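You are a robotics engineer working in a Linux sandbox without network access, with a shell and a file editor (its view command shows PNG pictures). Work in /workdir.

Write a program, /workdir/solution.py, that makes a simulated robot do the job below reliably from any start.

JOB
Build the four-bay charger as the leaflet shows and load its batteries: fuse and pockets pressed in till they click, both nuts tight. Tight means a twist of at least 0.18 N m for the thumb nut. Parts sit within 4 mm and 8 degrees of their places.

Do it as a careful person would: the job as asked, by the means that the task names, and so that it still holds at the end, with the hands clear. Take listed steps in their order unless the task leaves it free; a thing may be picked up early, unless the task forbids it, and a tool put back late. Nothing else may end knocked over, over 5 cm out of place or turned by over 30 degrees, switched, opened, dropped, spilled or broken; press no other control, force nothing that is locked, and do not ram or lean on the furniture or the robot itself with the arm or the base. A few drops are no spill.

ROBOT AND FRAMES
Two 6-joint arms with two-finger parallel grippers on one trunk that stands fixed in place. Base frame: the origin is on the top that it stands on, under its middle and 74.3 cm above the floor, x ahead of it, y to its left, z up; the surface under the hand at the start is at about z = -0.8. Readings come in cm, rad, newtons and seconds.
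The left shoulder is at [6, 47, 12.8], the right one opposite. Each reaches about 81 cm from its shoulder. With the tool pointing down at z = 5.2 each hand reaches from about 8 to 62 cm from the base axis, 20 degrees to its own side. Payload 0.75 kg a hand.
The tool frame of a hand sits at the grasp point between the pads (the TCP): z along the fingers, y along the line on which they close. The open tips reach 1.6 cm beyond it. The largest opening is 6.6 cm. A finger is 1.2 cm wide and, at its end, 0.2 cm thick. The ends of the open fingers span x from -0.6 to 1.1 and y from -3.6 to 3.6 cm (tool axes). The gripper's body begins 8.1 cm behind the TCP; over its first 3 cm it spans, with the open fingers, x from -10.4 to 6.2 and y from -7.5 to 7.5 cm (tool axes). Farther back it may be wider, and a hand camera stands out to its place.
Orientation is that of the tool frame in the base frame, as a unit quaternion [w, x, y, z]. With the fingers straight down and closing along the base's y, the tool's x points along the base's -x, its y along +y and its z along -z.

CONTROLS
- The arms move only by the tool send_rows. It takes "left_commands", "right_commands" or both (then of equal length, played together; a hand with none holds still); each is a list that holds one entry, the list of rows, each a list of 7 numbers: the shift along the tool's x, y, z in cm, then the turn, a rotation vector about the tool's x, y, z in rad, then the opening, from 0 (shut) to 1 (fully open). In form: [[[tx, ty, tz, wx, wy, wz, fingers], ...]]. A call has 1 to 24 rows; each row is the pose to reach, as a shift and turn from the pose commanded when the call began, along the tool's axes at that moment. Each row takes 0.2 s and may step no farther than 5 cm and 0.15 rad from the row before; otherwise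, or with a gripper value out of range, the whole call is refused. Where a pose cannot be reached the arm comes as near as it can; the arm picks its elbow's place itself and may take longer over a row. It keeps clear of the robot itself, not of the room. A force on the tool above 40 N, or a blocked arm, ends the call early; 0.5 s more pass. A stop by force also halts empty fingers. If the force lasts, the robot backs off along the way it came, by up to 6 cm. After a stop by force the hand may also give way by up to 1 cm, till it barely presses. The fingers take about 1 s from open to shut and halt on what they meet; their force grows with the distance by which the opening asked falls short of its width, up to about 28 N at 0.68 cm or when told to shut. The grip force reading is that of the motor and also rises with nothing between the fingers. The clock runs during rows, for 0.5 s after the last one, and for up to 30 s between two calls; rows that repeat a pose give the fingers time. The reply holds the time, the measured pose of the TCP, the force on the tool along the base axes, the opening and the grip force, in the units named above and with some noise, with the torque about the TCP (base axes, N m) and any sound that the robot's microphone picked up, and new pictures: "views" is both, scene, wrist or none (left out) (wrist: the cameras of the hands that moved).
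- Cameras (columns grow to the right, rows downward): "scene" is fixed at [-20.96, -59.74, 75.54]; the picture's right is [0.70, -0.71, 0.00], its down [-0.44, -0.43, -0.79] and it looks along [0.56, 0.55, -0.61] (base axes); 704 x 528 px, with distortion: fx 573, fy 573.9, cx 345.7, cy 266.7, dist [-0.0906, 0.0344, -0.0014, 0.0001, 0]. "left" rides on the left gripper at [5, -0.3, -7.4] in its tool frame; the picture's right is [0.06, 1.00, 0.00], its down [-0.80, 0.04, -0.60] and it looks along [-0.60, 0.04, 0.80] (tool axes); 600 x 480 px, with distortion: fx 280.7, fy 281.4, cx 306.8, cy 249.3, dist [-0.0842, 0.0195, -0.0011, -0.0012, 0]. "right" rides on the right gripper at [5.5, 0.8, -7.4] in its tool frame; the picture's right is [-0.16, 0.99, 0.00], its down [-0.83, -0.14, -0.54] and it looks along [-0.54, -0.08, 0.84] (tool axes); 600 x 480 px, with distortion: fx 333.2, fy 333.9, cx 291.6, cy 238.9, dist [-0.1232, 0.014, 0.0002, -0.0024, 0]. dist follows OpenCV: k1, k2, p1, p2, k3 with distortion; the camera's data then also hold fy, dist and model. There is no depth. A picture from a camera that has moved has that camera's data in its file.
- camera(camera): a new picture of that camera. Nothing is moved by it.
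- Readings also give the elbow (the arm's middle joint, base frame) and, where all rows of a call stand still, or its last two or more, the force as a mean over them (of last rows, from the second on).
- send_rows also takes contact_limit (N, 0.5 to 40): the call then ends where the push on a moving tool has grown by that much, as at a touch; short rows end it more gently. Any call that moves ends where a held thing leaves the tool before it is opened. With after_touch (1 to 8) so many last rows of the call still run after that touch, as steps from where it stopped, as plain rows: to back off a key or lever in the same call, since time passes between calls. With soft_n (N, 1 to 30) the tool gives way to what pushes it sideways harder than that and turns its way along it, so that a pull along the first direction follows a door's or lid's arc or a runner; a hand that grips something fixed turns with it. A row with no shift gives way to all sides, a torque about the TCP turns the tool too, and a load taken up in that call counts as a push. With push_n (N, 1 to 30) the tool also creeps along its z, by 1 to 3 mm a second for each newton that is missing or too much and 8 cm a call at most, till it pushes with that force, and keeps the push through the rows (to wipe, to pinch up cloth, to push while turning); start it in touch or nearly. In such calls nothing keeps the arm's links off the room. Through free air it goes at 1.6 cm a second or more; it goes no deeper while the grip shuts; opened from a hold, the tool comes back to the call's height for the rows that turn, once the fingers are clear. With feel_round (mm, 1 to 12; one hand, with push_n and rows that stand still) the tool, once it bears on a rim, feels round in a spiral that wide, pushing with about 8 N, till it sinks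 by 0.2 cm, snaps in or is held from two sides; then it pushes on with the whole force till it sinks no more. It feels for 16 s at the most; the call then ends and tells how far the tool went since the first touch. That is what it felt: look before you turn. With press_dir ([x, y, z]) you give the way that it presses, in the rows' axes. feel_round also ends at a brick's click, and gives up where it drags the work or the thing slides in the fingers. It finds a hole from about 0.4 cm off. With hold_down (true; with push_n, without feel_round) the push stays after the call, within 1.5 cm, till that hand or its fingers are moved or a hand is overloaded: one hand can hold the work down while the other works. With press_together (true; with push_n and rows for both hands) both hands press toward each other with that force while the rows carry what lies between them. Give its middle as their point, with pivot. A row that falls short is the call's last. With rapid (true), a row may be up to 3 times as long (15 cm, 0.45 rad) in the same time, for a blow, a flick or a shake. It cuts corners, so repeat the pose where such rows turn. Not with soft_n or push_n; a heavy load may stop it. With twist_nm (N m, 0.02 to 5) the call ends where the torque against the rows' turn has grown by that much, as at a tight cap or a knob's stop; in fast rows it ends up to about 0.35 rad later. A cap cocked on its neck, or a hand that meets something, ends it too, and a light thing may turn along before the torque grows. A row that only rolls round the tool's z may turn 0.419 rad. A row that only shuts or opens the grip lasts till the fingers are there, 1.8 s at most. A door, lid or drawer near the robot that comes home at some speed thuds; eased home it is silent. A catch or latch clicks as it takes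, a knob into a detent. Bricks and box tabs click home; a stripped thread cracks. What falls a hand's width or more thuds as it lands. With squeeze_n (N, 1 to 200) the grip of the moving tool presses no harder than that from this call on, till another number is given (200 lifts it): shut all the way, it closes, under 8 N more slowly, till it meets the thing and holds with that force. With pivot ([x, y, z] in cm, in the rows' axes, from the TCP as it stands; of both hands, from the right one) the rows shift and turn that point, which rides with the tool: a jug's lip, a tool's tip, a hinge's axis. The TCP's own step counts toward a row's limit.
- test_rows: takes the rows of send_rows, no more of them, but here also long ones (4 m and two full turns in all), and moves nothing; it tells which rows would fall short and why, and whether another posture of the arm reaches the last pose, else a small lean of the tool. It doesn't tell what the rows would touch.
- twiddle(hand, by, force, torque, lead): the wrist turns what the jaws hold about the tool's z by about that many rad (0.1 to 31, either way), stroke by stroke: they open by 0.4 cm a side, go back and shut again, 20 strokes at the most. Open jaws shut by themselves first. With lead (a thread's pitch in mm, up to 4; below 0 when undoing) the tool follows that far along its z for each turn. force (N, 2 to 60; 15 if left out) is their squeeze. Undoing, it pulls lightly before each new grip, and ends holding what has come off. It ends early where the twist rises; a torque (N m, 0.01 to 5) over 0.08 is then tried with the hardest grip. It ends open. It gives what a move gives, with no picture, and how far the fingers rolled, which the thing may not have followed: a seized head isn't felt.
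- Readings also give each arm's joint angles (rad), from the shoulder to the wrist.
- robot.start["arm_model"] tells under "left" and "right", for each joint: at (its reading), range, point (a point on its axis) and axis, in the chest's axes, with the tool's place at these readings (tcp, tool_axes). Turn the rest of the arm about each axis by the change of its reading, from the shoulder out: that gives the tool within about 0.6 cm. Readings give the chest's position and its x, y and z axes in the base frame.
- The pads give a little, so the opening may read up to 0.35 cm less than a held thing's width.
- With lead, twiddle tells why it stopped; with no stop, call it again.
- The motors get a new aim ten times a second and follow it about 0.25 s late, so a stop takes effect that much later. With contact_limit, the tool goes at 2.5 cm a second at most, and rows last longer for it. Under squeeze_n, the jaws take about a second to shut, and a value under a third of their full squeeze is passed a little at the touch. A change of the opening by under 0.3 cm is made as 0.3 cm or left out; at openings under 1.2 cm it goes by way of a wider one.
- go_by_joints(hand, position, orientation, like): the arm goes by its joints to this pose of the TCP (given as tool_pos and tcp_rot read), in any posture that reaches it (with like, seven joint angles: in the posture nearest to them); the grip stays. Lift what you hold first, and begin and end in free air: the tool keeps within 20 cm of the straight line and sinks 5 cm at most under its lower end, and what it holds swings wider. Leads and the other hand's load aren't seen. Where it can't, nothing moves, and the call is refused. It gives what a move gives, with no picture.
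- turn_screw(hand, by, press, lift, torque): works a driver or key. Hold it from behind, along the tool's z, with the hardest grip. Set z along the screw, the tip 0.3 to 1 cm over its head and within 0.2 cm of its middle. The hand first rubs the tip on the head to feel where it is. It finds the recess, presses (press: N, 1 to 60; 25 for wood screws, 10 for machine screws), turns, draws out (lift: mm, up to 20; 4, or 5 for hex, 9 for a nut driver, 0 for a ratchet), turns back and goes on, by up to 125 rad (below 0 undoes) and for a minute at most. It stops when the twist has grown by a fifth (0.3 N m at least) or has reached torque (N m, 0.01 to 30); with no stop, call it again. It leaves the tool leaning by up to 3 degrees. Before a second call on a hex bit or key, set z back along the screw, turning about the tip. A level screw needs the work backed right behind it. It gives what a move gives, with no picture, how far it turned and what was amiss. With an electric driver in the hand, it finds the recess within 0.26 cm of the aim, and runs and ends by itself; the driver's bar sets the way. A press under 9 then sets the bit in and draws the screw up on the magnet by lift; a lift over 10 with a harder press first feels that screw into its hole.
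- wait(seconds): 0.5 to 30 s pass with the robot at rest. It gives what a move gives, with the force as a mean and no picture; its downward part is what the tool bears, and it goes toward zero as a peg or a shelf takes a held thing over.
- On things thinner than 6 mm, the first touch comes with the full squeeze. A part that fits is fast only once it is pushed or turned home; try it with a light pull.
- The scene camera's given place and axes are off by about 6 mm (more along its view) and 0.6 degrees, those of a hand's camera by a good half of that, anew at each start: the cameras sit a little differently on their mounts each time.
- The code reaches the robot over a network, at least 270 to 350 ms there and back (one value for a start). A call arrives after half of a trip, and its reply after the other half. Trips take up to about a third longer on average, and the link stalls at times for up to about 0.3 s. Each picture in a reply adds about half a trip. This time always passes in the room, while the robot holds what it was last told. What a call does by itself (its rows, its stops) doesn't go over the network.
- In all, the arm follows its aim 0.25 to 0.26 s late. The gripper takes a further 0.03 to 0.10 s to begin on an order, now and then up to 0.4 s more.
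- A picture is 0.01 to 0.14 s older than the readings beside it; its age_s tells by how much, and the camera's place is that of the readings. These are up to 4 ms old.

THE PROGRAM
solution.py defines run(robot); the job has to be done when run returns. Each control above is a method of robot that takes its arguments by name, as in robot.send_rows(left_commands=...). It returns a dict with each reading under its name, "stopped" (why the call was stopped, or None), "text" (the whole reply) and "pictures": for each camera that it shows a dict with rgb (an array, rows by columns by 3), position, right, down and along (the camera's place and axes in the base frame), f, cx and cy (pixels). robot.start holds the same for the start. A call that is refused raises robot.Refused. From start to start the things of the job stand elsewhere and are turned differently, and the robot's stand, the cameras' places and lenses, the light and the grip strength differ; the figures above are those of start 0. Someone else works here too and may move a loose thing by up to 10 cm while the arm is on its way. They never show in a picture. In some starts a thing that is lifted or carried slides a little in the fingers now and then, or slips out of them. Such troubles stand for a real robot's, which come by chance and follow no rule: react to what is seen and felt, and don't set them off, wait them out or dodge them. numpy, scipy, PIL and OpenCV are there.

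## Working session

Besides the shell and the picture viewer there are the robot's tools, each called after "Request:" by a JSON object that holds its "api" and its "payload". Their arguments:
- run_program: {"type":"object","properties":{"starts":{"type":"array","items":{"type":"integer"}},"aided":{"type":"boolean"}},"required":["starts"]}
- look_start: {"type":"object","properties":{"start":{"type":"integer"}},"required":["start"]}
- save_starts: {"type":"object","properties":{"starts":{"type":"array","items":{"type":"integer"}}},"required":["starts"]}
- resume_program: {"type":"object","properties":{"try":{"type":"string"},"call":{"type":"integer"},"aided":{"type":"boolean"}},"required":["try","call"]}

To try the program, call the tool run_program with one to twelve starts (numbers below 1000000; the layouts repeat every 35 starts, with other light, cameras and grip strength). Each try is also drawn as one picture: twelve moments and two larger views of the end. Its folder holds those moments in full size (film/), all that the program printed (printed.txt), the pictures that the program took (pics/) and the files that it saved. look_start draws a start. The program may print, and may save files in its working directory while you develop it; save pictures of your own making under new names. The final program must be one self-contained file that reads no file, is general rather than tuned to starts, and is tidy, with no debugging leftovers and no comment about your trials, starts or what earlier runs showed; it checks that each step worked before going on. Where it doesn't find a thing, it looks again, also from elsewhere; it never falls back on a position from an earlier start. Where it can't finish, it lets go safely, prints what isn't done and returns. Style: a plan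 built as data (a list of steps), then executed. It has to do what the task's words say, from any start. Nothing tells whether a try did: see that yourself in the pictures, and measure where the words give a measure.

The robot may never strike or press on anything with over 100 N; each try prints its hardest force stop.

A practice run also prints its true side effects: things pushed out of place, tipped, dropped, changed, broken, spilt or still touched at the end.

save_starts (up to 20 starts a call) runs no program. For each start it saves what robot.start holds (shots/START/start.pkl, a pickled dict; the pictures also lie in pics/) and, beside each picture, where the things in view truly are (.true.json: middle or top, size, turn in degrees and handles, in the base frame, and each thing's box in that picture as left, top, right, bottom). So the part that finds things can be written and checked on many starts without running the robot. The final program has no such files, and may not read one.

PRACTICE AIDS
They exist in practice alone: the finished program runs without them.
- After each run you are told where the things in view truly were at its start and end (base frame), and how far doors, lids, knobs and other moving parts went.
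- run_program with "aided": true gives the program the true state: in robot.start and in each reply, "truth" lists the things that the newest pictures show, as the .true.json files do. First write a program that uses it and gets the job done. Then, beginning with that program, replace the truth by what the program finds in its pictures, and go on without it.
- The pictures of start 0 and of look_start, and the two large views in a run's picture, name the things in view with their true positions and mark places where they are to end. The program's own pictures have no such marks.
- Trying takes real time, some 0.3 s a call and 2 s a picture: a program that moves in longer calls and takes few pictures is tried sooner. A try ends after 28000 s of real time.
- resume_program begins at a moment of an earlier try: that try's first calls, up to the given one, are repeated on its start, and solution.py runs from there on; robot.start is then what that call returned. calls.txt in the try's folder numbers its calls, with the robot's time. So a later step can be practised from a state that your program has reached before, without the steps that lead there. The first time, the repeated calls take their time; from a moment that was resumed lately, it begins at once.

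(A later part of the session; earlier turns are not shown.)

```bash
cd /workdir && cat src/j_world.py src/k_grips.py
```

```text
# --------------------------------------------------------------------------
# The things on the bench
# --------------------------------------------------------------------------

FEET_MARGIN = 0.8    # cm that the robot keeps off its own body at the least
LEAFLET_LEAN = 30 * DEG
UNMAPPED = [(80, 0, 60, 300, 0, 34), (90, 0, 50, 300, 0, 200), (35, -90, 70, 56, 0, 24)]
RESTING = spread((0.25, 0.25, 0.1), (0.5, 0.5, 3))    # how well a thing that has just been found is known
RACKS = {CARD: (CARD_RACK, 3.6), PACK: (PACK_RACK, 4.6)}


class Thing:
    def __init__(self, kind, belief):
        self.kind, self.belief = kind, belief
        self.found = self.fast = self.fitted = False
        self.frame = Frame(belief, belief.table, np.eye(4), np.zeros((6, 6)))

    @property
    def pose(self):
        return self.frame.pose

    @property
    def body(self):
        return Body(self.kind.model, self.pose, self.belief.size)

    @property
    def boxes(self):
        return boxes_at(self.pose, self.kind.middles * self.belief.size, self.kind.halves * self.belief.size)


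def nearest_twin(thing, where):
    """Of the poses that look like the given one, the one that is least turned from the thing's."""
    return min(where @ thing.kind.twins, key=lambda twin: norm(between(thing.pose, twin)[3:]))


class World:
    KIT = {CHASSIS: 1, COVER: 1, PACK: 4, PACK_RACK: 1, CARD: 4, CARD_RACK: 1, SUPPLY: 1, POCKET: 4, FAN: 1,
           CAPACITOR: 1, FUSE: 1, NUT: 2, HOLDER: 1, STUD: 2}

    def __init__(self, rig):
        self.rig, self.belief = rig, rig.belief
        self.things = [Thing(kind, self.belief) for kind, count in self.KIT.items() for _ in range(count)]
        self.chassis, self.cover = self.things[:2]
        self.terrain = None
        self.feet = np.vstack([upright_boxes(np.eye(4), TRUNK)]
                              + [upright_boxes(pose(arm.chain.shoulder * (1, 1, 0)), ARM_FOOT) for arm in rig.arms])

    @property
    def floor(self):
        return self.belief.table.pose[2, 3]

    @property
    def work(self):
        """What shows of the charger."""
        return self.cover if self.cover.fitted else self.chassis

    @property
    def shapeless(self):
        """What stands about and has no model."""
        return Clutter([self.feet], terrain=self.terrain)

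    def bodies(self, *but):
        return [thing.body for thing in self.things if thing.found and thing not in but]

    def clutter(self, arm=None, but=None, reserved=()):
        """What is in the way; with an arm given, the other arm too.  Before the bench is mapped, all that is low."""
        others = [other.balls(other.joints.true) for other in self.rig.arms if arm and other is not arm]
        boxes = [self.feet + FEET_MARGIN * np.eye(16)[6]] + [ball_boxes(balls) for balls in (*others, *reserved)]
        if not self.terrain:
            return Clutter(boxes + [upright_boxes(np.eye(4), UNMAPPED)], 10.0)
        boxes += [thing.boxes for thing in self.things if thing.found and thing is not but]
        return Clutter(boxes, self.floor, self.terrain)

    def map_terrain(self, views):
        """Maps what is neither a known thing nor the robot.  What reaches to the back is a leaning leaflet."""
        cells = Terrain.CELLS
        heights = carve(views, self.bodies(), cells, self.floor) - 1.5
        solid = ndimage.median_filter(heights, 3) > 3
        behind = np.cumsum(np.cumprod(solid[::-1], 0)[::-1], 0) * (np.abs(cells[..., 1]) < 58)
        leaflet = ndimage.maximum_filter(behind, (7, 1)) > 0
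        heights = np.where(leaflet, np.minimum(heights, behind / math.tan(LEAFLET_LEAN)), heights)
        ground = np.concatenate([cells, np.full_like(cells, (self.floor + 0.5, 0))], -1)
        known = Clutter([thing.boxes for thing in self.things if thing.found]).gaps(ground)
        heights[(known < np.where(behind > 0, 1.0, 1.8)) | (heights < 1)] = 0
        heights[(Clutter([self.feet]).gaps(ground) < 2.5) | ((cells[..., 0] < 18) & (heights > 12))] = 0
        heights[-1] = 40
        self.terrain = Terrain(heights, self.floor)

    def sight(self, view, thing, least, fewest):
        """Fits a thing to a view; the filter learns from the fit if it is good.  Returns the fit or None."""
        belief, arm = self.belief, view.arm
        relative, jacobian = belief.relation(arm.camera, thing.frame)
        jacobian = np.vstack([jacobian, np.eye(1, Belief.ROOM)])
        guess, radius = Body(thing.kind.model, relative, belief.size), thing.kind.model.radius
        others = [body.seen_from(arm.camera.pose) for body in self.bodies(thing) + view.other_fingers]
        others = view.fingers + nearby(guess, others)
        slack = np.diag([0.012] * 3 + [0.012 / radius] * 3 + [0.025 / radius]) ** 2
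        result = fit(view.picture, guess, 2 * jacobian @ belief.covariance @ jacobian.T + slack, others, rivals=4)
        if result.match < least or result.points < fewest:
            return None
        belief.learn(jacobian, *result.told(guess, slack))
        return result

    def calibrate(self, views):
        """Learns the errors of the arms from those of the views that show the chassis."""
        stands = [(arm.joints.read, arm.joints.load) for arm in self.rig.arms]
        corners = self.chassis.body.points(CHASSIS.middles)
        shares = [np.mean(view.window.margins(carry(inverse(view.pose), corners)) > 0) for view in views]
        waiting, used = [views[k] for k in np.argsort(shares)[::-1] if shares[k] > 0.4], []
        for view in waiting * 2:
            view.arm.stand(view.angles, view.load)
            if view not in used and self.sight(view, self.chassis, 0.58, 150):
                used.append(view)
        for arm, stand in zip(self.rig.arms, stands):
            arm.stand(*stand)
        return used

    def spot_chassis(self, views):
        """Finds the chassis before the arms are calibrated, in one view at a time."""
        middle = np.array([[28.0, y, 0.0] for y in (-10, 0, 10, 20)])
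        for view in sorted(views, key=lambda one: -one.window.margins(carry(inverse(one.pose), middle)).sum()):
            for score, where in USUAL_RESTS[CHASSIS].candidates([view], BENCH, self.floor, self.belief.size, 1):
                guess = Body(CHASSIS.model, where, self.belief.size).seen_from(view.pose)
                if score > 0.45 and fit(view.picture, guess, np.pad(spread(1.2, 3), (0, 1)), view.fingers).match > 0.6:
                    self.chassis.frame.put(self.belief.table, where, spread((2, 2, 0), (0, 0, 4)))
                    self.chassis.found = self.chassis.fitted = True
                    return
        raise Trouble("the chassis is not to be seen")

    def place_studs(self):
        for stud, place in zip(self.missing(STUD), STUDS):
            where = self.chassis.pose @ pose(np.append(place, PLATE + COVER_TOP) * self.belief.size)
            stud.frame.put(self.chassis.frame, where, spread((0.12, 0.12, 0.03), 0))
            stud.found = stud.fitted = True

    def lose(self, thing):
        """The thing is not where it was thought to be; that place is kept as a hint."""
        thing.frame.attach(self.belief.table)
        thing.found = False

    def fallen(self, thing, views, spots):
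        """Where a thing that may lie in any way could be, with its middle near one of the spots."""
        kind, size, bodies = thing.kind, self.belief.size, self.bodies(thing)
        traces = [Traces(view, bodies + view.other_fingers, self.shapeless) for view in views]
        return [scrutinise(kind, where, size, witnesses(Body(kind.model, where, size), views, bodies, 6), self.floor)
                for where in hunt(kind, size, traces, spots, self.floor, 4)]

    def study(self, thing, views, guesses):
        """Finds out how a thing sits, which may be raised or tilted."""
        witnessed = witnesses(thing.body, views, self.bodies(thing), 5)
        finds = [examine(thing.kind, where, self.belief.size, witnessed[::order], level)
                 for where in guesses for order, level in ((1, True), (1, False), (-1, False))]
        if views and all(find.score < SURE for find in finds):
            finds += self.fallen(thing, views, thing.body.points(thing.kind.shell))
        best = max(finds, key=lambda find: find.score)
        if best.score > DOUBTFUL:
            thing.frame.put(thing.frame.parent, nearest_twin(thing, best.pose), spread(0.1, 1.5))
        return best.score > DOUBTFUL

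    def follow_work(self, views, corners):
        """Finds the chassis, or the cover on it, after it has been moved; what is fitted goes along."""
        top, size = self.work, self.belief.size
        loose = [thing.body for thing in self.things if thing.found and not thing.fitted]
        for _, where in USUAL_RESTS[top.kind].candidates(views, corners, top.pose[2, 3], size, 3):
            find = examine(top.kind, where, size, witnesses(Body(top.kind.model, where, size), views, loose, 5))
            if find.score > DOUBTFUL:
                moved = nearest_twin(top, find.pose) @ inverse(top.pose)
                self.chassis.frame.put(self.belief.table, moved @ self.chassis.pose, RESTING)
                return

    def perches(self, kind, corners):
        """Points within the corners at which the middle of a thing could be that rests on something."""
        grid = np.stack(np.meshgrid(*(np.arange(low, high, 0.6) for low, high in np.transpose(corners)),
                                    self.floor + np.arange(0.4, 17, 0.6)), -1).reshape(-1, 3)
        known = Clutter([thing.boxes for thing in self.things if thing.found], self.floor)
        grid = grid[known.gaps(dots(grid) + (0, 0, 0, kind.model.radius)) < 0.3]
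        return grid[self.shapeless.gaps(dots(grid)) > 0.3]

    def missing(self, kind):
        return [thing for thing in self.things if thing.kind is kind and not thing.found]

    def taken(self, kind, where):
        """Whether a thing at that pose would stand in something else."""
        boxes = [self.feet] + [thing.boxes for thing in self.things if thing.found and thing.kind not in RACKS.get(kind, ())]
        core = carry(where, (0.6 * kind.shell + 0.4 * kind.model.middle) * self.belief.size)
        return Clutter(boxes).gaps(dots(core)).min() < 0

    def guesses(self, rest, views, corners):
        """Poses worth trying for a thing: the places in its rack, then what looks like it from above."""
        size = self.belief.size
        if rest.kind in RACKS:
            kind, pitch = RACKS[rest.kind]
            for rack in self.present(kind):
                for slot in (*SLOTS, -1, 0, 1):
                    yield rack.pose @ pose(np.array([slot * pitch, 0, RACK_FLOOR]) * size, rot(Z * QUARTER * (kind is PACK_RACK)))
        for _, where in rest.candidates(views, corners, self.floor, size, 200):
            yield where

    def present(self, kind):
        return [thing for thing in self.things if thing.kind is kind and thing.found]

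    def usual_finds(self, kind, views, corners):
        """Where the missing things of a kind could be, if they lie in their usual way."""
        size, rest, wanted, finds = self.belief.size, USUAL_RESTS[kind], len(self.missing(kind)), []
        for where in self.guesses(rest, views, corners):
            sure = [Body(kind.model, find.pose, size) for find in finds if find.score > SURE]
            if len(sure) >= wanted or len(finds) >= wanted + 10:
                break
            body = Body(kind.model, where, size)
            if self.taken(kind, where) or any(norm(body.middle - other.middle) < 1.5 for other in sure):
                continue
            witnessed = witnesses(body, views, self.bodies(), 5)
            find = examine(kind, where, size, witnessed)
            if find.score > DOUBTFUL / 2 and rest.yaws[-1] > math.pi:
                other = examine(kind, swung(Body(kind.model, find.pose, size), math.pi * Z), size, witnessed)
                find = max(find, other, key=lambda one: one.score)
            finds.append(find)
        return finds

    def accept(self, finds, views, least=DOUBTFUL):
        """Takes the best of the finds for the missing things."""
        packs = set(self.present(PACK))
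        for find in sorted(finds, key=lambda one: -one.score):
            if find.score > least and not self.taken(find.kind, find.pose):
                for thing in self.missing(find.kind)[:1]:
                    thing.frame.put(self.belief.table, find.pose, RESTING)
                    thing.found = True
                    self.terrain = self.terrain and self.terrain.without(thing.boxes)
        for pack in set(self.present(PACK)) - packs:
            self.read_label(pack, views)

    def read_label(self, pack, views):
        """Settles which way a pack's label faces; returns whether that is as it was thought."""
        witnessed, about = witnesses(pack.body, views, self.bodies(pack), 16), turned(math.pi * Z)
        front, back = (label_evidence(Body(PACK.model, where, self.belief.size), witnessed)
                       for where in (pack.pose, pack.pose @ about))
        if back > front:
            pack.frame.relabel(about)
        return front >= back
# --------------------------------------------------------------------------
# Choosing grips, and places to set a thing down for a new grip
# --------------------------------------------------------------------------

PINCH = np.array([0.28, 0.0, 1.35])    # the point between the fingertips, in the tool's frame
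BACK_OFF = 5.0                         # cm along the fingers from where a thing is looked at to its grip
STEEPEST = 72 * DEG                    # how far the fingers may lean from the vertical

# Where the fingertips may pinch: point, closing axis, width, and how unwelcome that grip is.
PINCH_SITES = {
    CARD: [((0, 0, 2.8), X, 0.8, 0), ((0, 0, 3.3), X, 0.8, 0.4), ((0, 0, 0.6), X, 0.7, 2)]
    + [((x, 0, 0.6), Y, 4.6, 3) for x in (-0.25, 0, 0.25)] + [((0, y, 2.4), X, 0.16, 2) for y in (-1.8, 1.8)],
    SUPPLY: [((x, 0, 2.1), Y, 4.0, abs(x) / 2) for x in (-2.8, -1.5, 0, 1.5, 2.8)]
    + [((x, 0, 1.7), Z, 3.4, 1) for x in (-2.5, 0, 2.5)],
    FAN: [((0, 0, 2.8), Y, 4.0, 0), ((0, 0, 3.1), X, 1.2, 0.5), ((0, 0, 2.0), X, 1.2, 2)]
    + [((x, 0, 2.0), axis, 4.0, 1.5) for x in (-0.2, 0.2) for axis in (Y, Z)],
    CAPACITOR: [((0, 0, 2.5), X, 2.0, 0), ((0, 0, 1.7), X, 2.0, 1.5), ((0, 0, 1.75), Z, 3.5, 3)],
    FUSE: [((0, y, 2.4), X, 0.84, abs(y)) for y in (-0.6, 0, 0.6)]
    + [((x, y, 1.69), Z, 3.38, 0) for x in (-0.3, 0.3) for y in (-0.5, 0.5)]
    + [((x, 0, 2.4), Y, 2.9, 0) for x in (-0.3, 0.3)],
    COVER: [((0, 0, 6.2), Y, 1.23, 0)],
    NUT: [((0, 0, 0.8), X, 2.33, 0), ((0, 0, 1.15), X, 2.33, 1.5), ((0, 0, 0.8), Z, 1.6, 3)],
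    POCKET: [((x, 0, 2.2), Y, 2.27, abs(x) / 2) for x in (-2.4, -1.6, -0.8, 0, 0.8, 1.6, 2.4)]
    + [((x, 0, 1.715), Z, 3.43, abs(x) / 8) for x in (-2.0, -1.0, 0, 1.0, 2.0)],
    PACK: [((0, 0, 5.7), Y, 1.46, 0)] + [((0, 0, z), X, 5.9, 4) for z in (2.5, 3.7, 5.0)]
    + [((x, 0, z), Y, 1.46, 3) for x in (-1.6, 1.6) for z in (1.5, 3.7, 5.7)],
}


@dataclass
class Move:
    """One carry: the arm, the tool's pose in the thing's frame, the width held, and where the thing goes."""
    arm: Arm
    grip: np.ndarray
    width: float
    target: np.ndarray
    cost: float
    final: bool


class Grips:
    """All the grips on a kind of thing."""

    def __init__(self, kind, size, arm):
        own, found = Clutter([boxes_at(np.eye(4), kind.middles * size, kind.halves * size)]), []
        for point, axis, width, cost in PINCH_SITES[kind]:
            start = X if abs(axis[2]) > 0.9 else -Z
            for closing, pitch in itertools.product((axis, -axis), np.arange(0, 360, 7.5) * DEG):
                along = rot(axis * pitch) @ start
                grip = pose(np.array(point) * size, np.stack([np.cross(closing, along), closing, along], 1))
                found.append((grip @ pose(-PINCH * (kind is not NUT, 1, 1)), width * size, cost))
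        found = [(twin @ grip, width, cost) for grip, width, cost in found
                 if own.gaps(placed_balls(grip, arm.hand_balls(width + 0.8))).min() > 0.1
                 for twin in kind.twins[:6 if kind.round else 1]]
        self.poses, self.widths, self.costs = (np.array(column) for column in zip(*found))

    def add(self, grip, width):
        self.poses = np.concatenate([self.poses, [grip]])
        self.widths, self.costs = np.append(self.widths, width), np.append(self.costs, np.inf)


def stances(kind):
    """The poses, for size 1, in which a thing stands on a floor, each with the slope at which it would tip."""
    found = []
    for turn in FACES_DOWN[:1] if kind is COVER else FACES_DOWN:
        corners = (kind.model.corners - kind.model.middle) @ rot(turn).T
        height = -corners[:, 2].min()
        sole = corners[corners[:, 2] < 0.05 - height, :2]
        found.append((pose(height * Z, rot(turn)) @ pose(-kind.model.middle),
                      max(min(sole.max(0).min(), -sole.min(0).max()) / height, 0.17 * kind.round)))
    return found


class Planner:
    """Finds the next carry that brings a thing toward its seat."""

    HOPELESS = 20

    def __init__(self, world, thing, shunned=()):
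        self.world, self.thing, self.arms = world, thing, world.rig.arms
        self.grips = Grips(thing.kind, world.belief.size, self.arms[0])
        self.clutter = world.clutter(but=thing)
        self.beside = Clutter([self.clutter.boxes], terrain=self.clutter.terrain)
        holders = np.array([arm.held is thing for arm in self.arms])
        if holders.any():
            self.grips.add(inverse(thing.frame.local.value), self.arms[holders.argmax()].width)
            self.taking = np.where(holders[:, None] & np.isinf(self.grips.costs), 0.0, np.inf)
        else:
            self.taking = self.costs(thing.pose[None], 3.0)[:, 0] + self.grips.costs
        for move in shunned:
            self.taking[self.arms.index(move.arm)] += 1.5 * (np.abs(self.grips.poses - move.grip).max((1, 2)) < 0.3)

    def costs(self, places, lift, wanted=None, steepest=STEEPEST):
        """How awkward each grip is for each arm (arm x place x grip); infinite where it cannot be done."""
        tools = places[:, None] @ self.grips.poses
        tilts = np.arccos(np.clip(-tools[..., 2, 2], -1, 1))
        costs = np.full((2, *tilts.shape), np.inf)
        for number, arm in enumerate(self.arms):
            place, grip = np.nonzero((tilts < steepest) & (True if wanted is None else np.isfinite(wanted[number])))
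            at = tools[place, grip]
            angles = arm.chain.solve(np.array([at, at @ pose(-BACK_OFF * Z), shifted(at, lift * Z)]))
            room = arm.chain.room(angles - arm.joints.offset.value).min(0)
            swing = np.abs(angles - angles[0]).max((0, 2))
            for width in np.unique(self.grips.widths):
                some = np.flatnonzero((room > 0.08) & (swing < 0.6) & (np.abs(angles[0, :, 3]) < 2.0)
                                      & (self.grips.widths[grip] == width))
                hand = arm.hand_balls(min(width + 0.9, FULL_OPENING))
                balls = np.concatenate([placed_balls(at[some], hand), arm.limb_balls(angles[0, some])], 1)
                spare = ((self.clutter.gaps(balls) + 0.05) / (0.12 + 0.25 * balls[..., 3])).min(1)
                some, spare = some[spare > 1], spare[spare > 1]
                clear = (arm.gaps(angles[1:, some], self.clutter, width + 0.9, loaded=False) > 0.3).all(0)
                some, spare = some[clear], spare[clear]
                balls = placed_balls(at[some], hand)
                cramping, crowding = self.cramping(balls), 0.3 / np.clip(self.beside.gaps(balls).min(1), 0.25, 1.2)
                costs[number, place[some], grip[some]] = (
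                    (tilts[place[some], grip[some]] / (45 * DEG)) ** 2 + 1.5 / np.minimum(spare, 2.4)
                    + 0.1 / np.minimum(room[some], 0.4) + swing[some] + 0.2 * angles[0, some, 3] ** 2
                    + (norm(at[some, :3, 3] - arm.chain.shoulder) / 70) ** 4 + crowding - 0.25
                    + (cramping if wanted is None else np.where(cramping > 0, np.inf, 0)))
        return costs

    def move(self, totals, places, final=False):
        """The cheapest carry with a grip that the robot will take."""
        while True:
            arm, place, grip = np.unravel_index(np.argmin(totals), totals.shape)
            move = Move(self.arms[arm], self.grips.poses[grip], self.grips.widths[grip], places[place],
                        totals[arm, place, grip], final)
            tool = self.thing.pose @ move.grip
            cramped = self.cramping(placed_balls(tool, move.arm.hand_balls(FULL_OPENING))) > 0
            if np.isinf(move.cost) or move.arm.held or not cramped or move.arm.may_reach(tool):
                return move
            totals[arm, :, grip] = self.taking[arm, grip] = np.inf

    def cramping(self, balls):
        """By how much the balls are nearer than 4 cm to the robot's feet."""
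        return Clutter.FAR - Clutter([self.world.feet]).gaps(balls + (0, 0, 0, 4 - Clutter.FAR)).min(-1)

    def stopovers(self, count):
        """Random poses in which the thing stands on a free part of the bench, and how unwelcome they are."""
        kind, size, random = self.thing.kind, self.world.belief.size, self.world.rig.random
        steady = [(pose(where[:3, 3] * size, where[:3, :3]), slope) for where, slope in stances(kind) if slope > 0.16]
        chosen = random.integers(len(steady), size=8 * count)
        floors = np.tile(pose(self.world.floor * Z), (len(chosen), 1, 1))
        floors[:, :2, 3] = random.uniform((8, -36), (52, 50), (len(chosen), 2))
        floors[:, :3, :3] = spins(2, random.uniform(0, 2 * math.pi, len(chosen)))
        places, slopes = floors @ np.array([steady[k][0] for k in chosen]), np.array([steady[k][1] for k in chosen])
        free = self.beside.gaps(placed_balls(places, dots(kind.shell * size))).min(1) > 2.5
        return places[free][:count], 0.3 / slopes[free][:count]

    def detour(self, onward):
        """The best carry to a stopover; one from which no grip leads on is worth more the nearer it is to the middle."""
        places, wobbles = self.stopovers(900)
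        setting = self.taking[:, None] + self.costs(places, 3.0, self.taking) + wobbles[:, None]
        remaining = self.HOPELESS + norm(places[:, :2, 3] - (25, 0)) / 5
        useful = np.isfinite(setting).any((0, 2))
        leading_on = (onward[:, None] + self.costs(places[useful], 3.0, onward)).min((0, 2))
        remaining[useful] = np.minimum(remaining[useful], leading_on)
        return self.move(setting + remaining[:, None], places)

    def plan(self, seat, lift, steepest):
        """The first carry of the best way to the seat; failing that, a carry to a more open place."""
        seats = seat @ np.array(self.thing.kind.twins)
        seating = 1.5 * self.costs(seats, lift, steepest=steepest)
        best = self.move(self.taking[:, None] + seating, seats, final=True)
        for enough in (9, 14, 16, self.HOPELESS, self.HOPELESS):
            if best.cost > enough and np.isfinite(seating).any() and np.isfinite(self.taking).any():
                best = min(best, self.detour(seating.min(1) + self.grips.costs), key=lambda move: move.cost)
        return best
```

```bash
cd /workdir && cat src/l_survey.py src/b_models.py src/f_clutter.py
```

```text
# --------------------------------------------------------------------------
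# Looking round the bench
# --------------------------------------------------------------------------

class Lookout:
    """Moves the hand cameras about to find things."""

    def __init__(self, world):
        self.world, self.rig = world, world.rig

    def park(self, arm):
        home = np.array([-0.1 * np.sign(arm.chain.shoulder[1]), -0.5, 1.8, 0, 1.5, 0])
        if stride(arm.joints.true, home) > 6:
            arm.travel(home, self.world.clutter(arm, arm.held))

    def go(self, arm, angles):
        self.park(self.rig.other(arm))
        arm.travel(angles, self.world.clutter(arm, arm.held))

    def tour(self, arm, points, distances, count):
        """Views of the points from several sides."""
        self.park(self.rig.other(arm))
        window = Window(arm, arm.fingers_seen(FULL_OPENING))
        return self.visit(arm, covering_views(arm, window, points, distances, self.world.clutter(arm), count))

    def visit(self, arm, stops):
        arm.opening, views = FULL_OPENING, []
        for angles in stops:
            try:
                arm.travel(angles, self.world.clutter(arm))
                views.append(arm.look())
            except Trouble as trouble:
                print(f"One view is left out: {trouble}.")
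        return views

    def look_across(self, arm, thing, count, reserved=()):
        """Low views of a thing's broad side, from outside the balls that are reserved for the other arm."""
        window, model = Window(arm, arm.fingers_seen(FULL_OPENING)), thing.kind.model
        points = thing.body.points(self.rig.random.choice(thing.kind.shell, 16))
        across = thing.pose[:3, np.argmin((model.high - model.low)[:2])] * (not thing.kind.round)
        return self.visit(arm, side_views(arm, window, points, across, self.world.clutter(arm, None, reserved),
                                          self.world.clutter(arm, thing), count))

    def sweep(self, count):
        """Views of the whole bench."""
        views = []
        for arm in self.rig.free_arms:
            ys = range(-6, 70, 4) if arm.side == "left" else range(-54, 8, 4)
            points = [(x, y, 2.0) for x in range(0, 68, 4) for y in ys if x > 15 or not 37 < abs(y) < 58]
            views += self.tour(arm, np.array(points), (25, 40), count)
        return views

    def nearest_arm(self, spot):
        return min(self.rig.free_arms, key=lambda arm: norm(arm.chain.shoulder - spot) + 0.3 * norm(arm.tool.pose[:3, 3] - spot))

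    def look_about(self, spot):
        """Views of the bench round a spot, and the corners of that area."""
        corners = np.clip(spot[:2] + [[-16], [16]], *BENCH)
        points = [(x, y, 2.0) for x, y in itertools.product(*np.linspace(corners[0] + 4, corners[1] - 4, 7).T)]
        return self.tour(self.nearest_arm(spot), np.array(points), (22, 32), 7), corners

    def study(self, thing, guesses):
        """Looks at a thing from several sides; returns whether it is found near one of the guesses."""
        arm, points, views = self.nearest_arm(thing.body.middle), thing.body.points(thing.kind.shell), []
        if len(self.rig.free_arms) == 2:
            views = self.tour(arm, points, np.array([13, 20]) + thing.body.radius, 2)
        return self.world.study(thing, views + self.look_across(arm, thing, 5 - len(views)), guesses)

    def find_work(self):
        self.world.follow_work(*self.look_about(self.world.chassis.body.middle))

    def find(self, kind, hint, least):
        """Looks for a missing thing: about the hint, then all over the bench, then about the likeliest spots."""
        world, missing, spots = self.world, self.world.missing(kind), [None] if hint is None else [hint, None]
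        while spots and not any(thing.found for thing in missing):
            spot = spots.pop(0)
            views, corners = (self.sweep(12), BENCH) if spot is None else self.look_about(spot)
            finds = world.usual_finds(kind, views, corners)
            finds += world.fallen(missing[0], views, world.perches(kind, corners))
            world.accept(finds, views, least)
            if spot is None:
                places = np.array([find.pose[:3, 3] for find in finds])
                spots += list(distinct(places, np.array([find.score for find in finds]), np.eye(3) / 10, 2))

    def survey(self):
        """Calibrates the arms on the chassis, finds the parts and maps what else stands about."""
        world, belief = self.world, self.rig.belief
        views = self.sweep(15)
        world.spot_chassis(views)
        for arm in self.rig.arms[::-1]:
            views += self.tour(arm, world.chassis.body.points(CHASSIS.middles), (22, 40), 5)
        unknown = belief.covariance.copy()
        world.calibrate(views)
        belief.covariance = 0.3 * unknown
        world.calibrate(views)
        world.place_studs()
        for kinds in ([COVER, CARD_RACK, PACK_RACK], [PACK, CARD], [HOLDER, SUPPLY, FAN, CAPACITOR, FUSE, POCKET, NUT]):
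            world.accept([find for kind in kinds for find in world.usual_finds(kind, views, BENCH)], views)
        world.map_terrain(views)


TABLE, METAL, BLACK, SLATE, GREY = (165, 165, 165), (190, 190, 182), (52, 54, 52), (79, 86, 92), (88, 90, 96)
GREEN, IVORY, ORANGE, BLUE, STEEL = (55, 95, 55), (185, 180, 155), (218, 126, 50), (68, 96, 147), (222, 218, 210)
TEAL, YELLOW, WHITE, LABEL, DULL = (60, 150, 145), (188, 168, 75), (205, 200, 196), (175, 175, 165), (140, 138, 135)

PLATE, RACK_FLOOR, COVER_TOP, POCKET_FOOT, POCKET_FLOOR = 0.9, 0.6, 5.3, 0.95, 1.26
CARD_SEATS = [(-6.0 + 3.2 * k, -3.5) for k in range(4)]
FUSE_SEAT, SUPPLY_SEAT, FAN_SEAT, CAPACITOR_SEAT = (6.8, -3.5), (-2.8, 3.7), (4.0, 3.7), (6.9, 4.0)
STUDS = [(-8.8, 0.0), (8.8, 0.0)]
POSTS = list(itertools.product((-9.6, 9.6), (-6.6, 6.6)))
BAYS = list(itertools.product((-4.1, 4.1), (4.7, -4.7)))
SLOTS = (-1.5, -0.5, 0.5, 1.5)
NUT_SCALLOPS, NUT_RIMS = 16, (0.31, 1.6)


def chassis_solids():
    solids = [box(0, 0, 21, 15, (0.5, PLATE), METAL), box(0, 0, 18, 12, (0, 0.5), METAL, False)]
    for seat in CARD_SEATS:
        solids += frame(*seat, 0.85, 4.74, 0.2, (PLATE, PLATE + 0.97), BLACK)
    solids += frame(*FUSE_SEAT, 0.42, 2.26, 0.35, (PLATE, PLATE + 1.17), BLACK)
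    solids.append(box(*FUSE_SEAT, 0.5, 2.3, (PLATE, PLATE + 0.02), BLACK, False))
    solids += frame(*SUPPLY_SEAT, 8.56, 4.16, 0.2, (PLATE, PLATE + 0.76), BLACK)
    solids += frame(*FAN_SEAT, 1.35, 4.15, 0.2, (PLATE, PLATE + 0.96), BLACK)
    solids += ring(*CAPACITOR_SEAT, 2.18, 2.69, (PLATE, PLATE + 0.89), BLACK)
    solids += [rod(*stud, 1.0, (PLATE, 5.9), METAL) for stud in STUDS]
    return solids + [box(*post, 1.0, 1.0, (PLATE, PLATE + 0.68), METAL) for post in POSTS]


def chassis_bulk():
    """Boxes as (x, y, length, width, bottom, top)."""
    return ([(0, 0, 21, 15, 0, PLATE), (*FUSE_SEAT, 1.15, 3.0, 0, 2.1), (*SUPPLY_SEAT, 9.0, 4.6, 0, 1.7),
             (*FAN_SEAT, 1.8, 4.6, 0, 1.9), (*CAPACITOR_SEAT, 2.6, 2.6, 0, 1.8)]
            + [(*seat, 1.25, 5.15, 0, 1.9) for seat in CARD_SEATS] + [(*post, 1, 1, 0, 2.1) for post in POSTS]
            + [(*stud, 0.9, 0.9, 0, 5.9) for stud in STUDS])


def cover_solids():
    top = (COVER_TOP - 0.03, COVER_TOP)
    solids = frame(0, 0, 20.4, 14.4, 0.3, (0, COVER_TOP), SLATE)
    solids += [block((-10.5, 10.5), ys, top, SLATE) for ys in ((-7.5, -5.63), (-3.77, 3.77), (5.63, 7.5))]
    solids += [block(xs, (-7.5, 7.5), top, SLATE) for xs in ((-10.5, -7.15), (-1.05, 1.05), (7.15, 10.5))]
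    solids += [rod(*stud, 0.84, (COVER_TOP - 0.02, COVER_TOP + 0.005), BLACK) for stud in STUDS]
    return solids + [loft([(7.82, 1.23, COVER_TOP), (7.82, 1.23, 7.54), (7.5, 0.9, 7.7)], BLACK),
                     box(0, 0, 20.4, 14.4, (0, 0.01), SLATE, False)]


def card_solids():
    return [box(0, 0, 0.7, 4.6, (0, 1.15), IVORY), box(0, 0, 0.16, 4.6, (1.15, 4.0), GREEN),
            box(0, 0, 0.8, 2.2, (2.07, 3.8), BLACK)]


def supply_solids():
    holes = [box(0.7 * i, 0.8 * j - 1.2, 0.34, 0.34, (3.3, 3.405), GREY) for i in range(-5, 6) for j in range(4)]
    return [box(0, 0, 8.4, 4.0, (0, 3.4), STEEL), box(0, 0, 4.0, 4.002, (1.1, 2.6), YELLOW)] + holes


def fan_solids():
    return [box(0, 0, 1.2, 4.0, (0, 4.0), BLACK)]


def capacitor_solids():
    return [rod(0, 0, 2.0, (0, 3.44), BLUE), rod(0, 0, 1.55, (3.0, 3.5), WHITE)]


def fuse_solids():
    return [box(0, 0, 0.26, 2.1, (0, 1.18), METAL), box(0, 0, 0.84, 2.9, (1.18, 3.38), ORANGE)]


def nut_solids(bore):
    return [rod(0, 0, 2.33, NUT_RIMS, WHITE), rod(0, 0, 1.48, (0, NUT_RIMS[0]), WHITE),
            rod(0, 0, 0.63, (-0.005, 1.605), bore)]


def pocket_solids():
    return ([loft([(5.62, 1.34, 0), (6.02, 1.74, 0.2), (6.02, 1.74, 0.82)], BLACK),
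             box(0, 0, 6.74, 2.27, (0.82, POCKET_FLOOR), BLACK, False)]
            + frame(0, 0, 6.12, 1.65, 0.31, (0.82, 3.43), BLACK))


def pack_solids():
    return [loft([(5.9, 1.46, 0), (5.9, 1.46, 7.2), (5.5, 1.06, 7.43)], BLACK, 0.44),
            loft([(5.902, 1.462, 6.42), (5.902, 1.462, 7.17)], TEAL, 0.44),
            block((-2.06, 2.06), (-0.731, 0), (1.8, 6.2), LABEL)]


def rack_solids(length, width, pitch, slot, wall, height, slots=4):
    return [box(0, 0, length, width, (0, RACK_FLOOR), GREY)] + [
        piece for k in range(slots)
        for piece in frame(pitch * (k - (slots - 1) / 2), 0, *slot, wall, (RACK_FLOOR, height), GREY)]


def pack_rack_solids(filled):
    return rack_solids(17.43, 7.69, 4.6, (1.72, 6.16), 0.35, 2.2) + [
        solid.moved(pose((4.6 * slot, 0, RACK_FLOOR), rot(QUARTER * Z))) for slot in filled for solid in pack_solids()[:2]]


class Kind:
    """A sort of thing: its looks, the boxes that bound it, and the turns that leave it the same."""

    def __init__(self, name, solids, bulk=None, twins=2, mass=0.02, look=None):
        self.name, self.model, self.mass = name, Model(solids), mass
        self.look = Model(look) if look else self.model    # as it is to be expected from afar
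        extent = self.model.high - self.model.low
        x, y, length, width, bottom, top = np.array(bulk or [(0, 0, *extent[:2], 0, extent[2])], float).T
        self.middles = np.stack([x, y, (bottom + top) / 2], 1)
        self.halves = np.stack([length, width, top - bottom], 1) / 2
        self.round = twins > 4
        self.twins = [turned(Z * 2 * math.pi * k / twins) for k in range(twins)]
        steps = [np.linspace(-1, 1, int(min(side / 0.8, 7)) + 2) for side in extent]
        grid = np.array(list(itertools.product(*steps)))
        self.shell = self.model.middle + grid[np.abs(grid).max(1) == 1] * extent / 2


CHASSIS = Kind("chassis", chassis_solids(), chassis_bulk(), twins=1)
COVER = Kind("cover", cover_solids(), [(0, 0, 21, 15, 0, COVER_TOP), (0, 0, 7.8, 1.2, 0, 7.7)], mass=0.2)
STUD = Kind("stud", [cone(0, 0, [(0.59, -0.3), (0.59, 1.05), (0.47, 1.3)], WHITE)], [(0, 0, 0.5, 0.5, 0, 1.3)], 12)
CARD = Kind("card", card_solids(), [(0, 0, 0.7, 4.6, 0, 1.2), (0, 0, 0.4, 4.6, 0, 4), (0, 0, 0.8, 2.2, 0, 3.8)])
SUPPLY = Kind("power supply", supply_solids(), mass=0.1)
FAN = Kind("fan", fan_solids())
CAPACITOR = Kind("capacitor", capacitor_solids(), twins=12)
FUSE = Kind("fuse", fuse_solids(), [(0, 0, 0.4, 2.2, 0, 1.2), (0, 0, 0.9, 2.9, 1.2, 3.4)])
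NUT = Kind("nut", nut_solids(DULL), twins=12, look=nut_solids(BLACK))
POCKET = Kind("pocket", pocket_solids())
PACK = Kind("pack", pack_solids(), twins=1, mass=0.08)
CARD_RACK = Kind("card rack", rack_solids(13.6, 6.32, 3.6, (0.7, 4.6), 0.45, 1.6))
PACK_RACK = Kind("pack rack", pack_rack_solids(()), look=pack_rack_solids(SLOTS))
HOLDER = Kind("fuse holder", rack_solids(2.4, 3.9, 0, (0.5, 2.3), 0.4, 1.6, slots=1))

FULL_OPENING = 6.6
FINGER_TIP = 1.65
FINGER_OUTLINE = [(-0.21, 0, FINGER_TIP), (0.78, 0, FINGER_TIP), (-0.21, 0.16, FINGER_TIP), (0.78, 0.16, FINGER_TIP),
                  (3.0, 0.6, -5), (-2.6, 0.67, -5), (2.2, 3.1, -5), (-2.6, 3.1, -5), (-2.6, 0.8, -8), (-2.6, 3, -8)]
FINGERS = {side: Model([Solid(np.array(FINGER_OUTLINE) * (1, side, 1), BLACK, False)]) for side in (-1, 1)}


def finger_balls():
    """Balls (x, y, z, radius) that fill the finger on the tool's +y side when the grip is shut."""
    balls = []
    for back in (0.1, 0.5, 1.0, 1.7, 2.6, 3.7, 5.1, 6.7, 8.4):
        radius = min(0.08 + 0.175 * back, 1.25)
        first, last = max(-0.21 - 0.36 * back, -2.4), min(0.78 + 0.29 * back, 2.9)
        balls += [(x, 0.1 * back + radius, FINGER_TIP - back, radius)
                  for x in np.linspace(first + 0.7 * radius, last - 0.7 * radius, 3)]
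    return np.array(balls)


FINGER_BALLS = finger_balls()
PALM_BALLS = np.array([(0, y, -8.7, 2.2) for y in (-5.7, -2.9, 0, 2.9, 5.7)]
                      + [(-1.5, 0, -11.2, 3.3), (-5.5, 0, -11.5, 2.6), (-8.2, -1, -11.9, 2.8), (-8.2, 1, -11.9, 2.8),
                         (3.3, 0, -9.0, 1.8)])
# The robot's own feet as boxes (x, y, length, width, bottom, top): about a shoulder, and about the trunk.
ARM_FOOT = [(-5.0, 0, 31, 21, -1, 1.0), (0, 0, 14, 14, 0, 9), (0, 0, 10, 10, 0, 15), (-12, 0, 14, 11, 0, 6)]
TRUNK = [(0, 0, 10, 7, -1, 4), (0, 0, 7, 10, -1, 4), (-1, 0, 8, 7, 0, 13), (-8, 0, 14, 6, 0, 30), (-20, 0, 26, 14, 0, 90)]


# --------------------------------------------------------------------------
# Keeping clear of things
# --------------------------------------------------------------------------

def boxes_at(where, middles, halves, rounding=0.0):
    """Rows of (middle, half sides, rounding, axes) for boxes given in the frame `where`."""
    count = len(middles)
    return np.hstack([carry(where, middles), np.broadcast_to(halves, (count, 3)),
                      np.broadcast_to(rounding, count)[:, None], np.tile(where[:3, :3].ravel(), (count, 1))])


def upright_boxes(where, bulk):
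    x, y, length, width, bottom, top = np.array(bulk, float).reshape(-1, 6).T
    return boxes_at(where, np.stack([x, y, (bottom + top) / 2], 1), np.stack([length, width, top - bottom], 1) / 2)


def dots(points):
    """Points as balls without a radius."""
    return np.concatenate([points, np.zeros_like(points[..., :1])], -1)


def ball_boxes(balls):
    return boxes_at(np.eye(4), balls[:, :3], 0.0, balls[:, 3])


def placed_balls(where, balls):
    """Balls given in a frame, for one pose of that frame or for many."""
    middles = balls[:, :3] @ np.swapaxes(where[..., :3, :3], -1, -2) + where[..., None, :3, 3]
    return np.concatenate([middles, np.broadcast_to(balls[:, 3:], (*middles.shape[:-1], 1))], -1)


def ball_gaps(first, second):
    """The least distance between two sets of balls."""
    one, other = first[..., :3], second[..., :3]
    squares = ((one ** 2).sum(-1)[..., :, None] + (other ** 2).sum(-1)[..., None, :]
               - 2 * one @ np.swapaxes(other, -1, -2))
    return (np.sqrt(np.abs(squares)) - first[..., :, None, 3] - second[..., None, :, 3]).min((-1, -2))


class Terrain:
    """Things of unknown shape, as heights over a grid of 1 cm."""

    CELLS = np.stack(np.meshgrid(np.arange(-6.0, 73), np.arange(-80.0, 76), indexing="ij"), -1)
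    doubt = 0.0    # cm by which it is taken to have been mapped too large

    def __init__(self, heights, floor):
        self.origin, self.heights = np.append(self.CELLS[0, 0], floor + 0.5), heights
        free = np.arange(45) >= heights[..., None]
        self.distances = np.where(free, ndimage.distance_transform_edt(free),
                                  1 - ndimage.distance_transform_edt(~free)).astype(np.float32)

    def without(self, boxes):
        """The terrain less what a thing that is now known takes up."""
        ground = np.concatenate([self.CELLS, np.full_like(self.CELLS, (self.origin[2], 0))], -1)
        return Terrain(self.heights * (Clutter([boxes]).gaps(ground) > 1.8), self.origin[2] - 0.5)

    def gaps(self, balls):
        places = (balls[:, :3] - self.origin).T
        return ndimage.map_coordinates(self.distances, places, order=1, mode="nearest") + self.doubt - balls[:, 3]


class Clutter:
    """Rounded boxes and terrain over a level floor."""

    FAR = 3.0

    def __init__(self, boxes, floor=-99.0, terrain=None):
        self.boxes, self.floor, self.terrain = np.concatenate(boxes).astype(np.float32), floor, terrain
        self.axes = self.boxes[:, 7:].reshape(-1, 3, 3)
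        reach = (np.abs(self.axes) @ self.boxes[:, 3:6, None])[..., 0] + self.boxes[:, 6:7] + self.FAR
        self.lows, self.highs = self.boxes[:, :3] - reach, self.boxes[:, :3] + reach

    def gaps(self, balls):
        """Each ball's distance from the nearest surface, up to FAR."""
        flat = balls.reshape(-1, 4).astype(np.float32)
        gaps = np.minimum(flat[:, 2] - flat[:, 3] - self.floor, self.FAR).astype(np.float32)
        if self.terrain:
            gaps = np.minimum(gaps, self.terrain.gaps(flat))
        for first in range(0, len(flat), 20000):
            points, radii = flat[first:first + 20000, :3], flat[first:first + 20000, 3:]
            near = np.ones((len(points), len(self.boxes)), bool)
            for axis in range(3):
                near &= points[:, axis, None] + radii > self.lows[:, axis]
                near &= points[:, axis, None] - radii < self.highs[:, axis]
            ball, which = np.nonzero(near)
            boxes = self.boxes[which, :7]
            beyond = np.abs(np.einsum("ni,nij->nj", points[ball] - boxes[:, :3], self.axes[which])) - boxes[:, 3:6]
            distance = norm(np.maximum(beyond, 0)) + np.minimum(beyond.max(1), 0)
            np.minimum.at(gaps, first + ball, distance - boxes[:, 6] - radii[ball, 0])
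        return gaps.reshape(balls.shape[:-1])
```

```bash
cd /workdir && cat tools/tr.py tools/rp.py tools/stub.sh tools/build.sh tools/lg.sh tools/ev.sh tools/z.py tools/tru.py tools/calls.py tools/ed.py
```

```text
"""dev only: logging hooks and a driver with checkpoints"""
from x import *
import dev,traceback
IMS=[];ROB=[None];LOG=open('log.txt','w')
def log(*a):print('%4d'%ROB[0].n,*a,file=LOG,flush=True)
SAID=['']
def say(*a):
    log('!!',*a)
    if isinstance(sys.exc_info()[1],ValueError):traceback.print_exc(-3,LOG)
    if a!=SAID[0]:print(ROB[0].n,*a)
    SAID[0]=a
dev.print=say;Fitting.TRIES=12
def hook(cls,name,after=None,before=None):
    g=getattr(cls,name)
    def w(s,*a,**k):
        b=before(s,*a,**k) if before else None
        r=g(s,*a,**k)
        if after:after(s,r,b,*a,**k)
        return r
    setattr(cls,name,w)
LAST=[None];_fit=dev.fit
def fit2(*a,**k):LAST[:]=[_fit(*a,**k),a];return LAST[0]
MODELS={id(v.model):k for k,v in vars(dev).items() if isinstance(v,Kind)};MODELS.update({id(m):k for k,m in FINGERS.items()});SIG=open('sights.pkl','wb')
pb=lambda b:(MODELS[id(b.model)],b.pose,b.size)
dev.fit=fit2
NAMES={'chassis':'charger chassis','cover':'charger cover','card':'circuit card','fan':'cooling fan','nut':'thumb nut','pack':'training pack','pocket':'battery pocket'}
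def truth(t):
    T=[x for x in ROB[0].last.get('truth',[])+(TR[:-60:-1] if isinstance(t,_T) else []) if x['name']==NAMES.get(t.kind.name,t.kind.name)]
    if not T:return ''
    m=t.body.middle;x=min(T,key=lambda x:norm(m-x['centre']));return '' if norm(m-x['centre'])>6 else 'T%s t%d'%((10*(m-x['centre'])).round().astype(int),x.get('tilt',0))
def a_sight(s,r,b,view,t,*a):
    if not s.terrain:return
    F=LAST[0];log('   sight',view.arm.side[0],t.kind.name,'ok' if r else 'FAIL','%.2f n%d s%.1f'%(F.match,F.points,F.strain),f(between(b,t.frame.local.value)),truth(t))
    A=LAST[1];pickle.dump((ROB[0].n,view.k,pb(A[1]),A[2],[pb(x) for x in A[3]]),SIG);SIG.flush()
    cv2.imwrite('o_%04d_%s_%s.jpg'%(ROB[0].n,view.arm.side[0],t.kind.name[:4]),overlay(view.picture,[F.body],view.fingers,1,False))
TR=[];hook(Arm,'look',lambda s,r,b:(setattr(r,'k',ROB[0].k),TR.extend(ROB[0].last.get('truth',[]))))
hook(World,'sight',a_sight,lambda s,v,t,*a:t.frame.local.value)
def part(s):return '%s F%s w%.2f'%(f(between(s.target,s.thing.pose)),s.arm.force.round().astype(int),s.arm.width)
tl=lambda P:round(angle(P[:3,2],-Z)/DEG)
hook(Fitting,'choose',lambda s,r,b:log('CARRY',s.step.kind.name,s.arm.side,'final' if s.move.final else 'via %s'%s.move.target[:2,3].round(),'from',s.thing.pose[:2,3].round(),'tilt',tl(s.thing.pose@s.move.grip),tl(s.target@s.move.grip),'w%.2f cost %.1f'%(s.move.width,s.move.cost)))
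hook(Fitting,'grasp',lambda s,r,b:log('  grasp',f(between(s.thing.pose@s.move.grip,s.arm.tool.pose)),'w%.2f'%s.arm.width))
for n in('insert','lower','press','screw','check'):hook(Fitting,n,lambda s,r,b,n=n:log('  '+n,part(s)))
hook(Fitting,'release',None,lambda s,*a:log('  release',part(s)))
CUR=[None]
class _T:pass
def ft(x,s):t=_T();t.kind=x.kind;t.body=Body(x.kind.model,x.pose,s);return '%.2f %s %s %s'%(x.score,t.body.middle.round(),x.pose[2,:3].round(1),truth(t))
hook(World,'accept',lambda s,r,b,F,*a:s.terrain and log('  search',' | '.join(ft(x,s.belief.size) for x in sorted(F,key=lambda x:-x.score)[:2])))
def b_fallen(s,t,V,spots):save((s,t,V,spots.astype(np.float32),TR[-100:]),ROB[0],'hunt')
hook(World,'fallen',None,b_fallen)
hook(World,'study',lambda s,r,b,t,*a:log('  study',r,part(CUR[0]),truth(t)))
def cur():return part(CUR[0]) if CUR[0] and CUR[0].arm and CUR[0].arm.held else ''
hook(Arm,'dip',lambda s,r,b,p,d:log('   dip %.2f'%d,cur()))
hook(Arm,'settle',lambda s,r,b,g,p,t:log('   settle',ROB[0].n-b,'%.3f'%s.astray(g,p)),lambda s,*a:ROB[0].n)
hook(Arm,'push',lambda s,r,b,*a,**k:log('   push',a,k,cur()))
def a_call(s,r,b,c,**k):
    e=extra(r) if c not in('camera','test_rows') else ''
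    if e:log('   >>',c,e)
hook(Rig,'call',a_call)
def begin(robot,ck=None):
    R=ROB[0]=Rec(robot)
    if ck:
        L,k=restore(glob.glob('/workdir/runs/'+ck+'_*.pkl')[0],R)
    else:
        L,k=Lookout(World(Rig(R))),0;L.survey();save((L,0),R,'0');log('size %.3f missing'%L.rig.belief.size,[t.kind.name for t in L.world.things if not t.found])
    return R,L,k
DROP=[0];RNG=np.random.default_rng();_play=Arm.play
def play2(s,aims,**k):
    if DROP[0] and s.held and sys._getframe(1).f_code.co_name=='travel' and RNG.random()<.75:
        DROP[0]=0;_play(s,aims[:RNG.integers(1,len(aims))]);log('DROP',s.held.kind.name,s.held.body.middle.round());s.set_opening(min(s.width+.6,6.6));s.set_opening(0)
    return _play(s,aims,**k)
Arm.play=play2
def drive(robot,ck=None,until=99,drops=0):
    t0=time.process_time();R,L,k=begin(robot,ck)
    for i in range(k,min(len(PLAN),until)):
        DROP[0]=RNG.random()<drops*(1 if 4<=i<=10 else .5) and i!=8
        log('STEP',i);CUR[0]=Fitting(L,PLAN[i])
        try:CUR[0].run()
        except Trouble as e:
            print('GAVE UP at step',i,e)
            if i==8 or any(a.held for a in L.rig.arms):break
        except Exception:traceback.print_exc(-3,sys.stdout);break
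        save((L,i+1),R,str(i+1))
    else:print('DONE')
    tidy_up(L,CUR[0])
    print('cpu %.0f'%(time.process_time()-t0))
def tn():return [(t['name'][-5:],t['foot_top_z'][0],t['yaw']) for t in ROB[0].camera(camera=CUR[0].arm.side).get('truth',[]) if t['name'] in('thumb nut','charger chassis') and t['centre'][2]>3] if NUTLOG else ''
NUTLOG=0
hook(Fitting,'tighten',lambda s,r,b,*a:log('  tighten %.2f'%r,b,tn()),lambda s,*a:tn())
hook(Arm,'roll',lambda s,r,b,t,**k:k and log('   roll %.1f'%t,'tw %.2f'%s.twist,s.force.round(),s.width,f(between(CUR[0].seat@CUR[0].move.grip,s.tool.pose)),tn()))
"""offline replay from a checkpoint: L,k,R=start(run,step); stops with End at call `until`"""
from calls import *
class End(Exception):pass
class Play:
    class Refused(Exception):pass
    def __init__(s,run,until=1e9):s.L=list(numbered(run));s.n=0;s.until=until;s.i=None;s.start=rec.unpack(rec.load('/workdir/runs/%s/rec.pkl'%run)[0][2])
    def __getattr__(s,c):
        def g(**a):
            if s.i is None:s.i=min([i+1 for i,e in enumerate(s.L) if e[0]==s.n] or [0])
            if s.n>=s.until or s.i>=len(s.L):raise End()
            n,m,_,o=s.L[s.i];s.i+=1;assert m==c,(n,m,c);s.n=n
            if isinstance(o,str):raise s.Refused(o)
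            s.last=o;return rec.unpack(o)
        return g
def start(run,step,until=1e9):
    R=Play(run,until);L,k=restore(glob.glob('/workdir/runs/%s/ck_%d_*.pkl'%(run,step))[0],R);return L,k,R
def upto(run,step,until):
    L,k,R=start(run,step,until);F=Fitting(L,PLAN[k])
    try:F.run()
    except End:pass
    return F
def wrap(cls,name,fn):
    g=getattr(cls,name)
    def w(s,*a,**k):r=g(s,*a,**k);fn(s,r,*a,**k);return r
    setattr(cls,name,w)
def terrain_map(W,k=7):
    H=(W.terrain.distances==0).sum(2);im=cv2.applyColorMap(np.clip(H*9,0,255).astype(np.uint8),cv2.COLORMAP_JET);im[H==0]=255
    im=cv2.resize(im,None,fx=k,fy=k,interpolation=cv2.INTER_NEAREST)
    for t in W.things:
        if t.found:cv2.polylines(im,[cv2.convexHull((((t.body.points(t.kind.model.corners)[:,:2]-Terrain.CELLS[0,0]+.5)*k)[:,::-1]).astype(np.int32))],True,(0,0,0),1)
    return np.ascontiguousarray(im[::-1,::-1])
def why(W,t):
    P=Planner(W,t);print(t.kind.name,t.pose[:3,3],'taking',np.isfinite(P.taking).sum(1),P.taking.min(1))
    tools=t.pose@P.grips.poses
    for k in np.argsort(tools[:,2,2])[:12:2]:
      for a in W.rig.arms:
        q=a.chain.solve(tools[k]);b=np.vstack([placed_balls(tools[k],a.hand_balls(P.grips.widths[k]+.9)),a.limb_balls(q)]);g=W.terrain.gaps(b);g2=Clutter([P.clutter.boxes]).gaps(b)
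        if a.chain.room(q)>-.1:print('  ',a.side,'room %.2f terrain %.2f(%d) boxes %.2f(%d) floor %.2f'%(a.chain.room(q),g.min(),g.argmin(),g2.min(),g2.argmin(),(b[:,2]-b[:,3]-W.floor).min()))
#!/bin/bash
# usage: stub.sh 'python args for tr.drive'
cat > /workdir/solution.py <<F
import os;os.environ['OMP_NUM_THREADS']='1'
import sys;sys.path.insert(0,'/workdir/tools')
import tr
def run(robot):tr.drive(robot,$1)
F
#!/bin/bash
cd /workdir; python - <<'F'
import glob,re
s='\n\n\n'.join(open(f).read().strip('\n') for f in sorted(glob.glob('src/*.py')))+'\n'
open('solution.py','w').write(s);compile(s,'solution.py','exec');print(len(s.split('\n')),'lines')
F
#!/bin/bash
# lg.sh RUN from [to]: compact log
awk -v a=${2:-0} -v b=${3:-99999} '$1>=a && $1<=b' /workdir/runs/$1/log.txt | sed -E 's/ +/ /g; s/\[ /[/g; s/ \]/]/g; s/([0-9])\.([] ])/\1\2/g' | grep -Ev '^ ?[0-9]+ (release|insert|lower|press) ' | cut -c1-${W:-170}
#!/bin/bash
# events only: ev.sh RUN from to
W=${W:-150} ./lg.sh $1 $2 $3 | grep -Ev ' (sight .* ok|settle|roll) '
"""zoom: python z.py RUN call[:NAME] ..."""
from t_sight import *
ims=[];want=[a.split(':') for a in sys.argv[2:]]
for n,name,pic,g,C,o in sights('/workdir/runs/'+sys.argv[1]):
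    if any(int(w[0])==n and (len(w)<2 or w[1]==name) for w in want):
        F=fit(pic,g,C,o,rivals=4);G=fit(pic,F.body,C,o,rivals=4);ims+=pair(pic,F.body,o,600)
        print(n,name,'%.2f s%.1f'%(F.match,F.strain),between(g.pose,F.body.pose)*[10,10,10,57,57,57],'col %.2f'%Surface(pic,F.body,o).match(),'| %.2f'%G.match,between(F.body.pose,G.body.pose)*[10,10,10,57,57,57])
strip(ims,int(os.environ.get('H',450)))
"""python tru.py RUN from to name [name..]: truth changes"""
from calls import *
seen=set()
for n,c,a,o in numbered(sys.argv[1]):
    if int(sys.argv[2])<=n<=int(sys.argv[3]) and not isinstance(o,str):
        for t in o.get('truth',[]):
            k=(t['name'],tuple(t['centre']),t['yaw'],t.get('tilt',0),tuple(t['foot_top_z']))
            if any(w in t['name'] for w in sys.argv[4:]) and k not in seen:seen.add(k);print(n,*k)
"""python calls.py RUN from to : readings of recorded calls"""
from x import *
import rec
def numbered(run):
    L=rec.load('/workdir/runs/%s/rec.pkl'%run);n=0
    for c,a,o in L[1:]:
        n+=not isinstance(o,str);yield n,c,a,o
if __name__=='__main__':
  for n,c,a,o in numbered(sys.argv[1]):
    if int(sys.argv[2])<=n<=int(sys.argv[3]):
        if isinstance(o,str):print(n,c,'REFUSED',o);continue
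        s=a.get('hand') or a.get('camera') or ('left' if 'left_commands' in a else 'right');R=a.get(s+'_commands',[[]])[0]
        print(n,c,s,len(R),np.round(R[-1],2) if R else '',{k:v for k,v in a.items() if k in('push_n','feel_round','twist_nm')} or '',*[o.get(s+k,'') for k in('_tool_pos','_ft_force','_grip_width','_grasp_force')],extra(o)[:300] if c!='camera' else '')
import glob
def sub(f,a,b,n=1):
    f=f if f.startswith('/') else '/workdir/'+f if '/' in f else glob.glob('/workdir/src/'+f+'*.py')[0]
    s=open(f).read();assert s.count(a)>=1,(f,a);assert n==0 or s.count(a)==1,('multiple',f,a);open(f,'w').write(s.replace(a,b))
```

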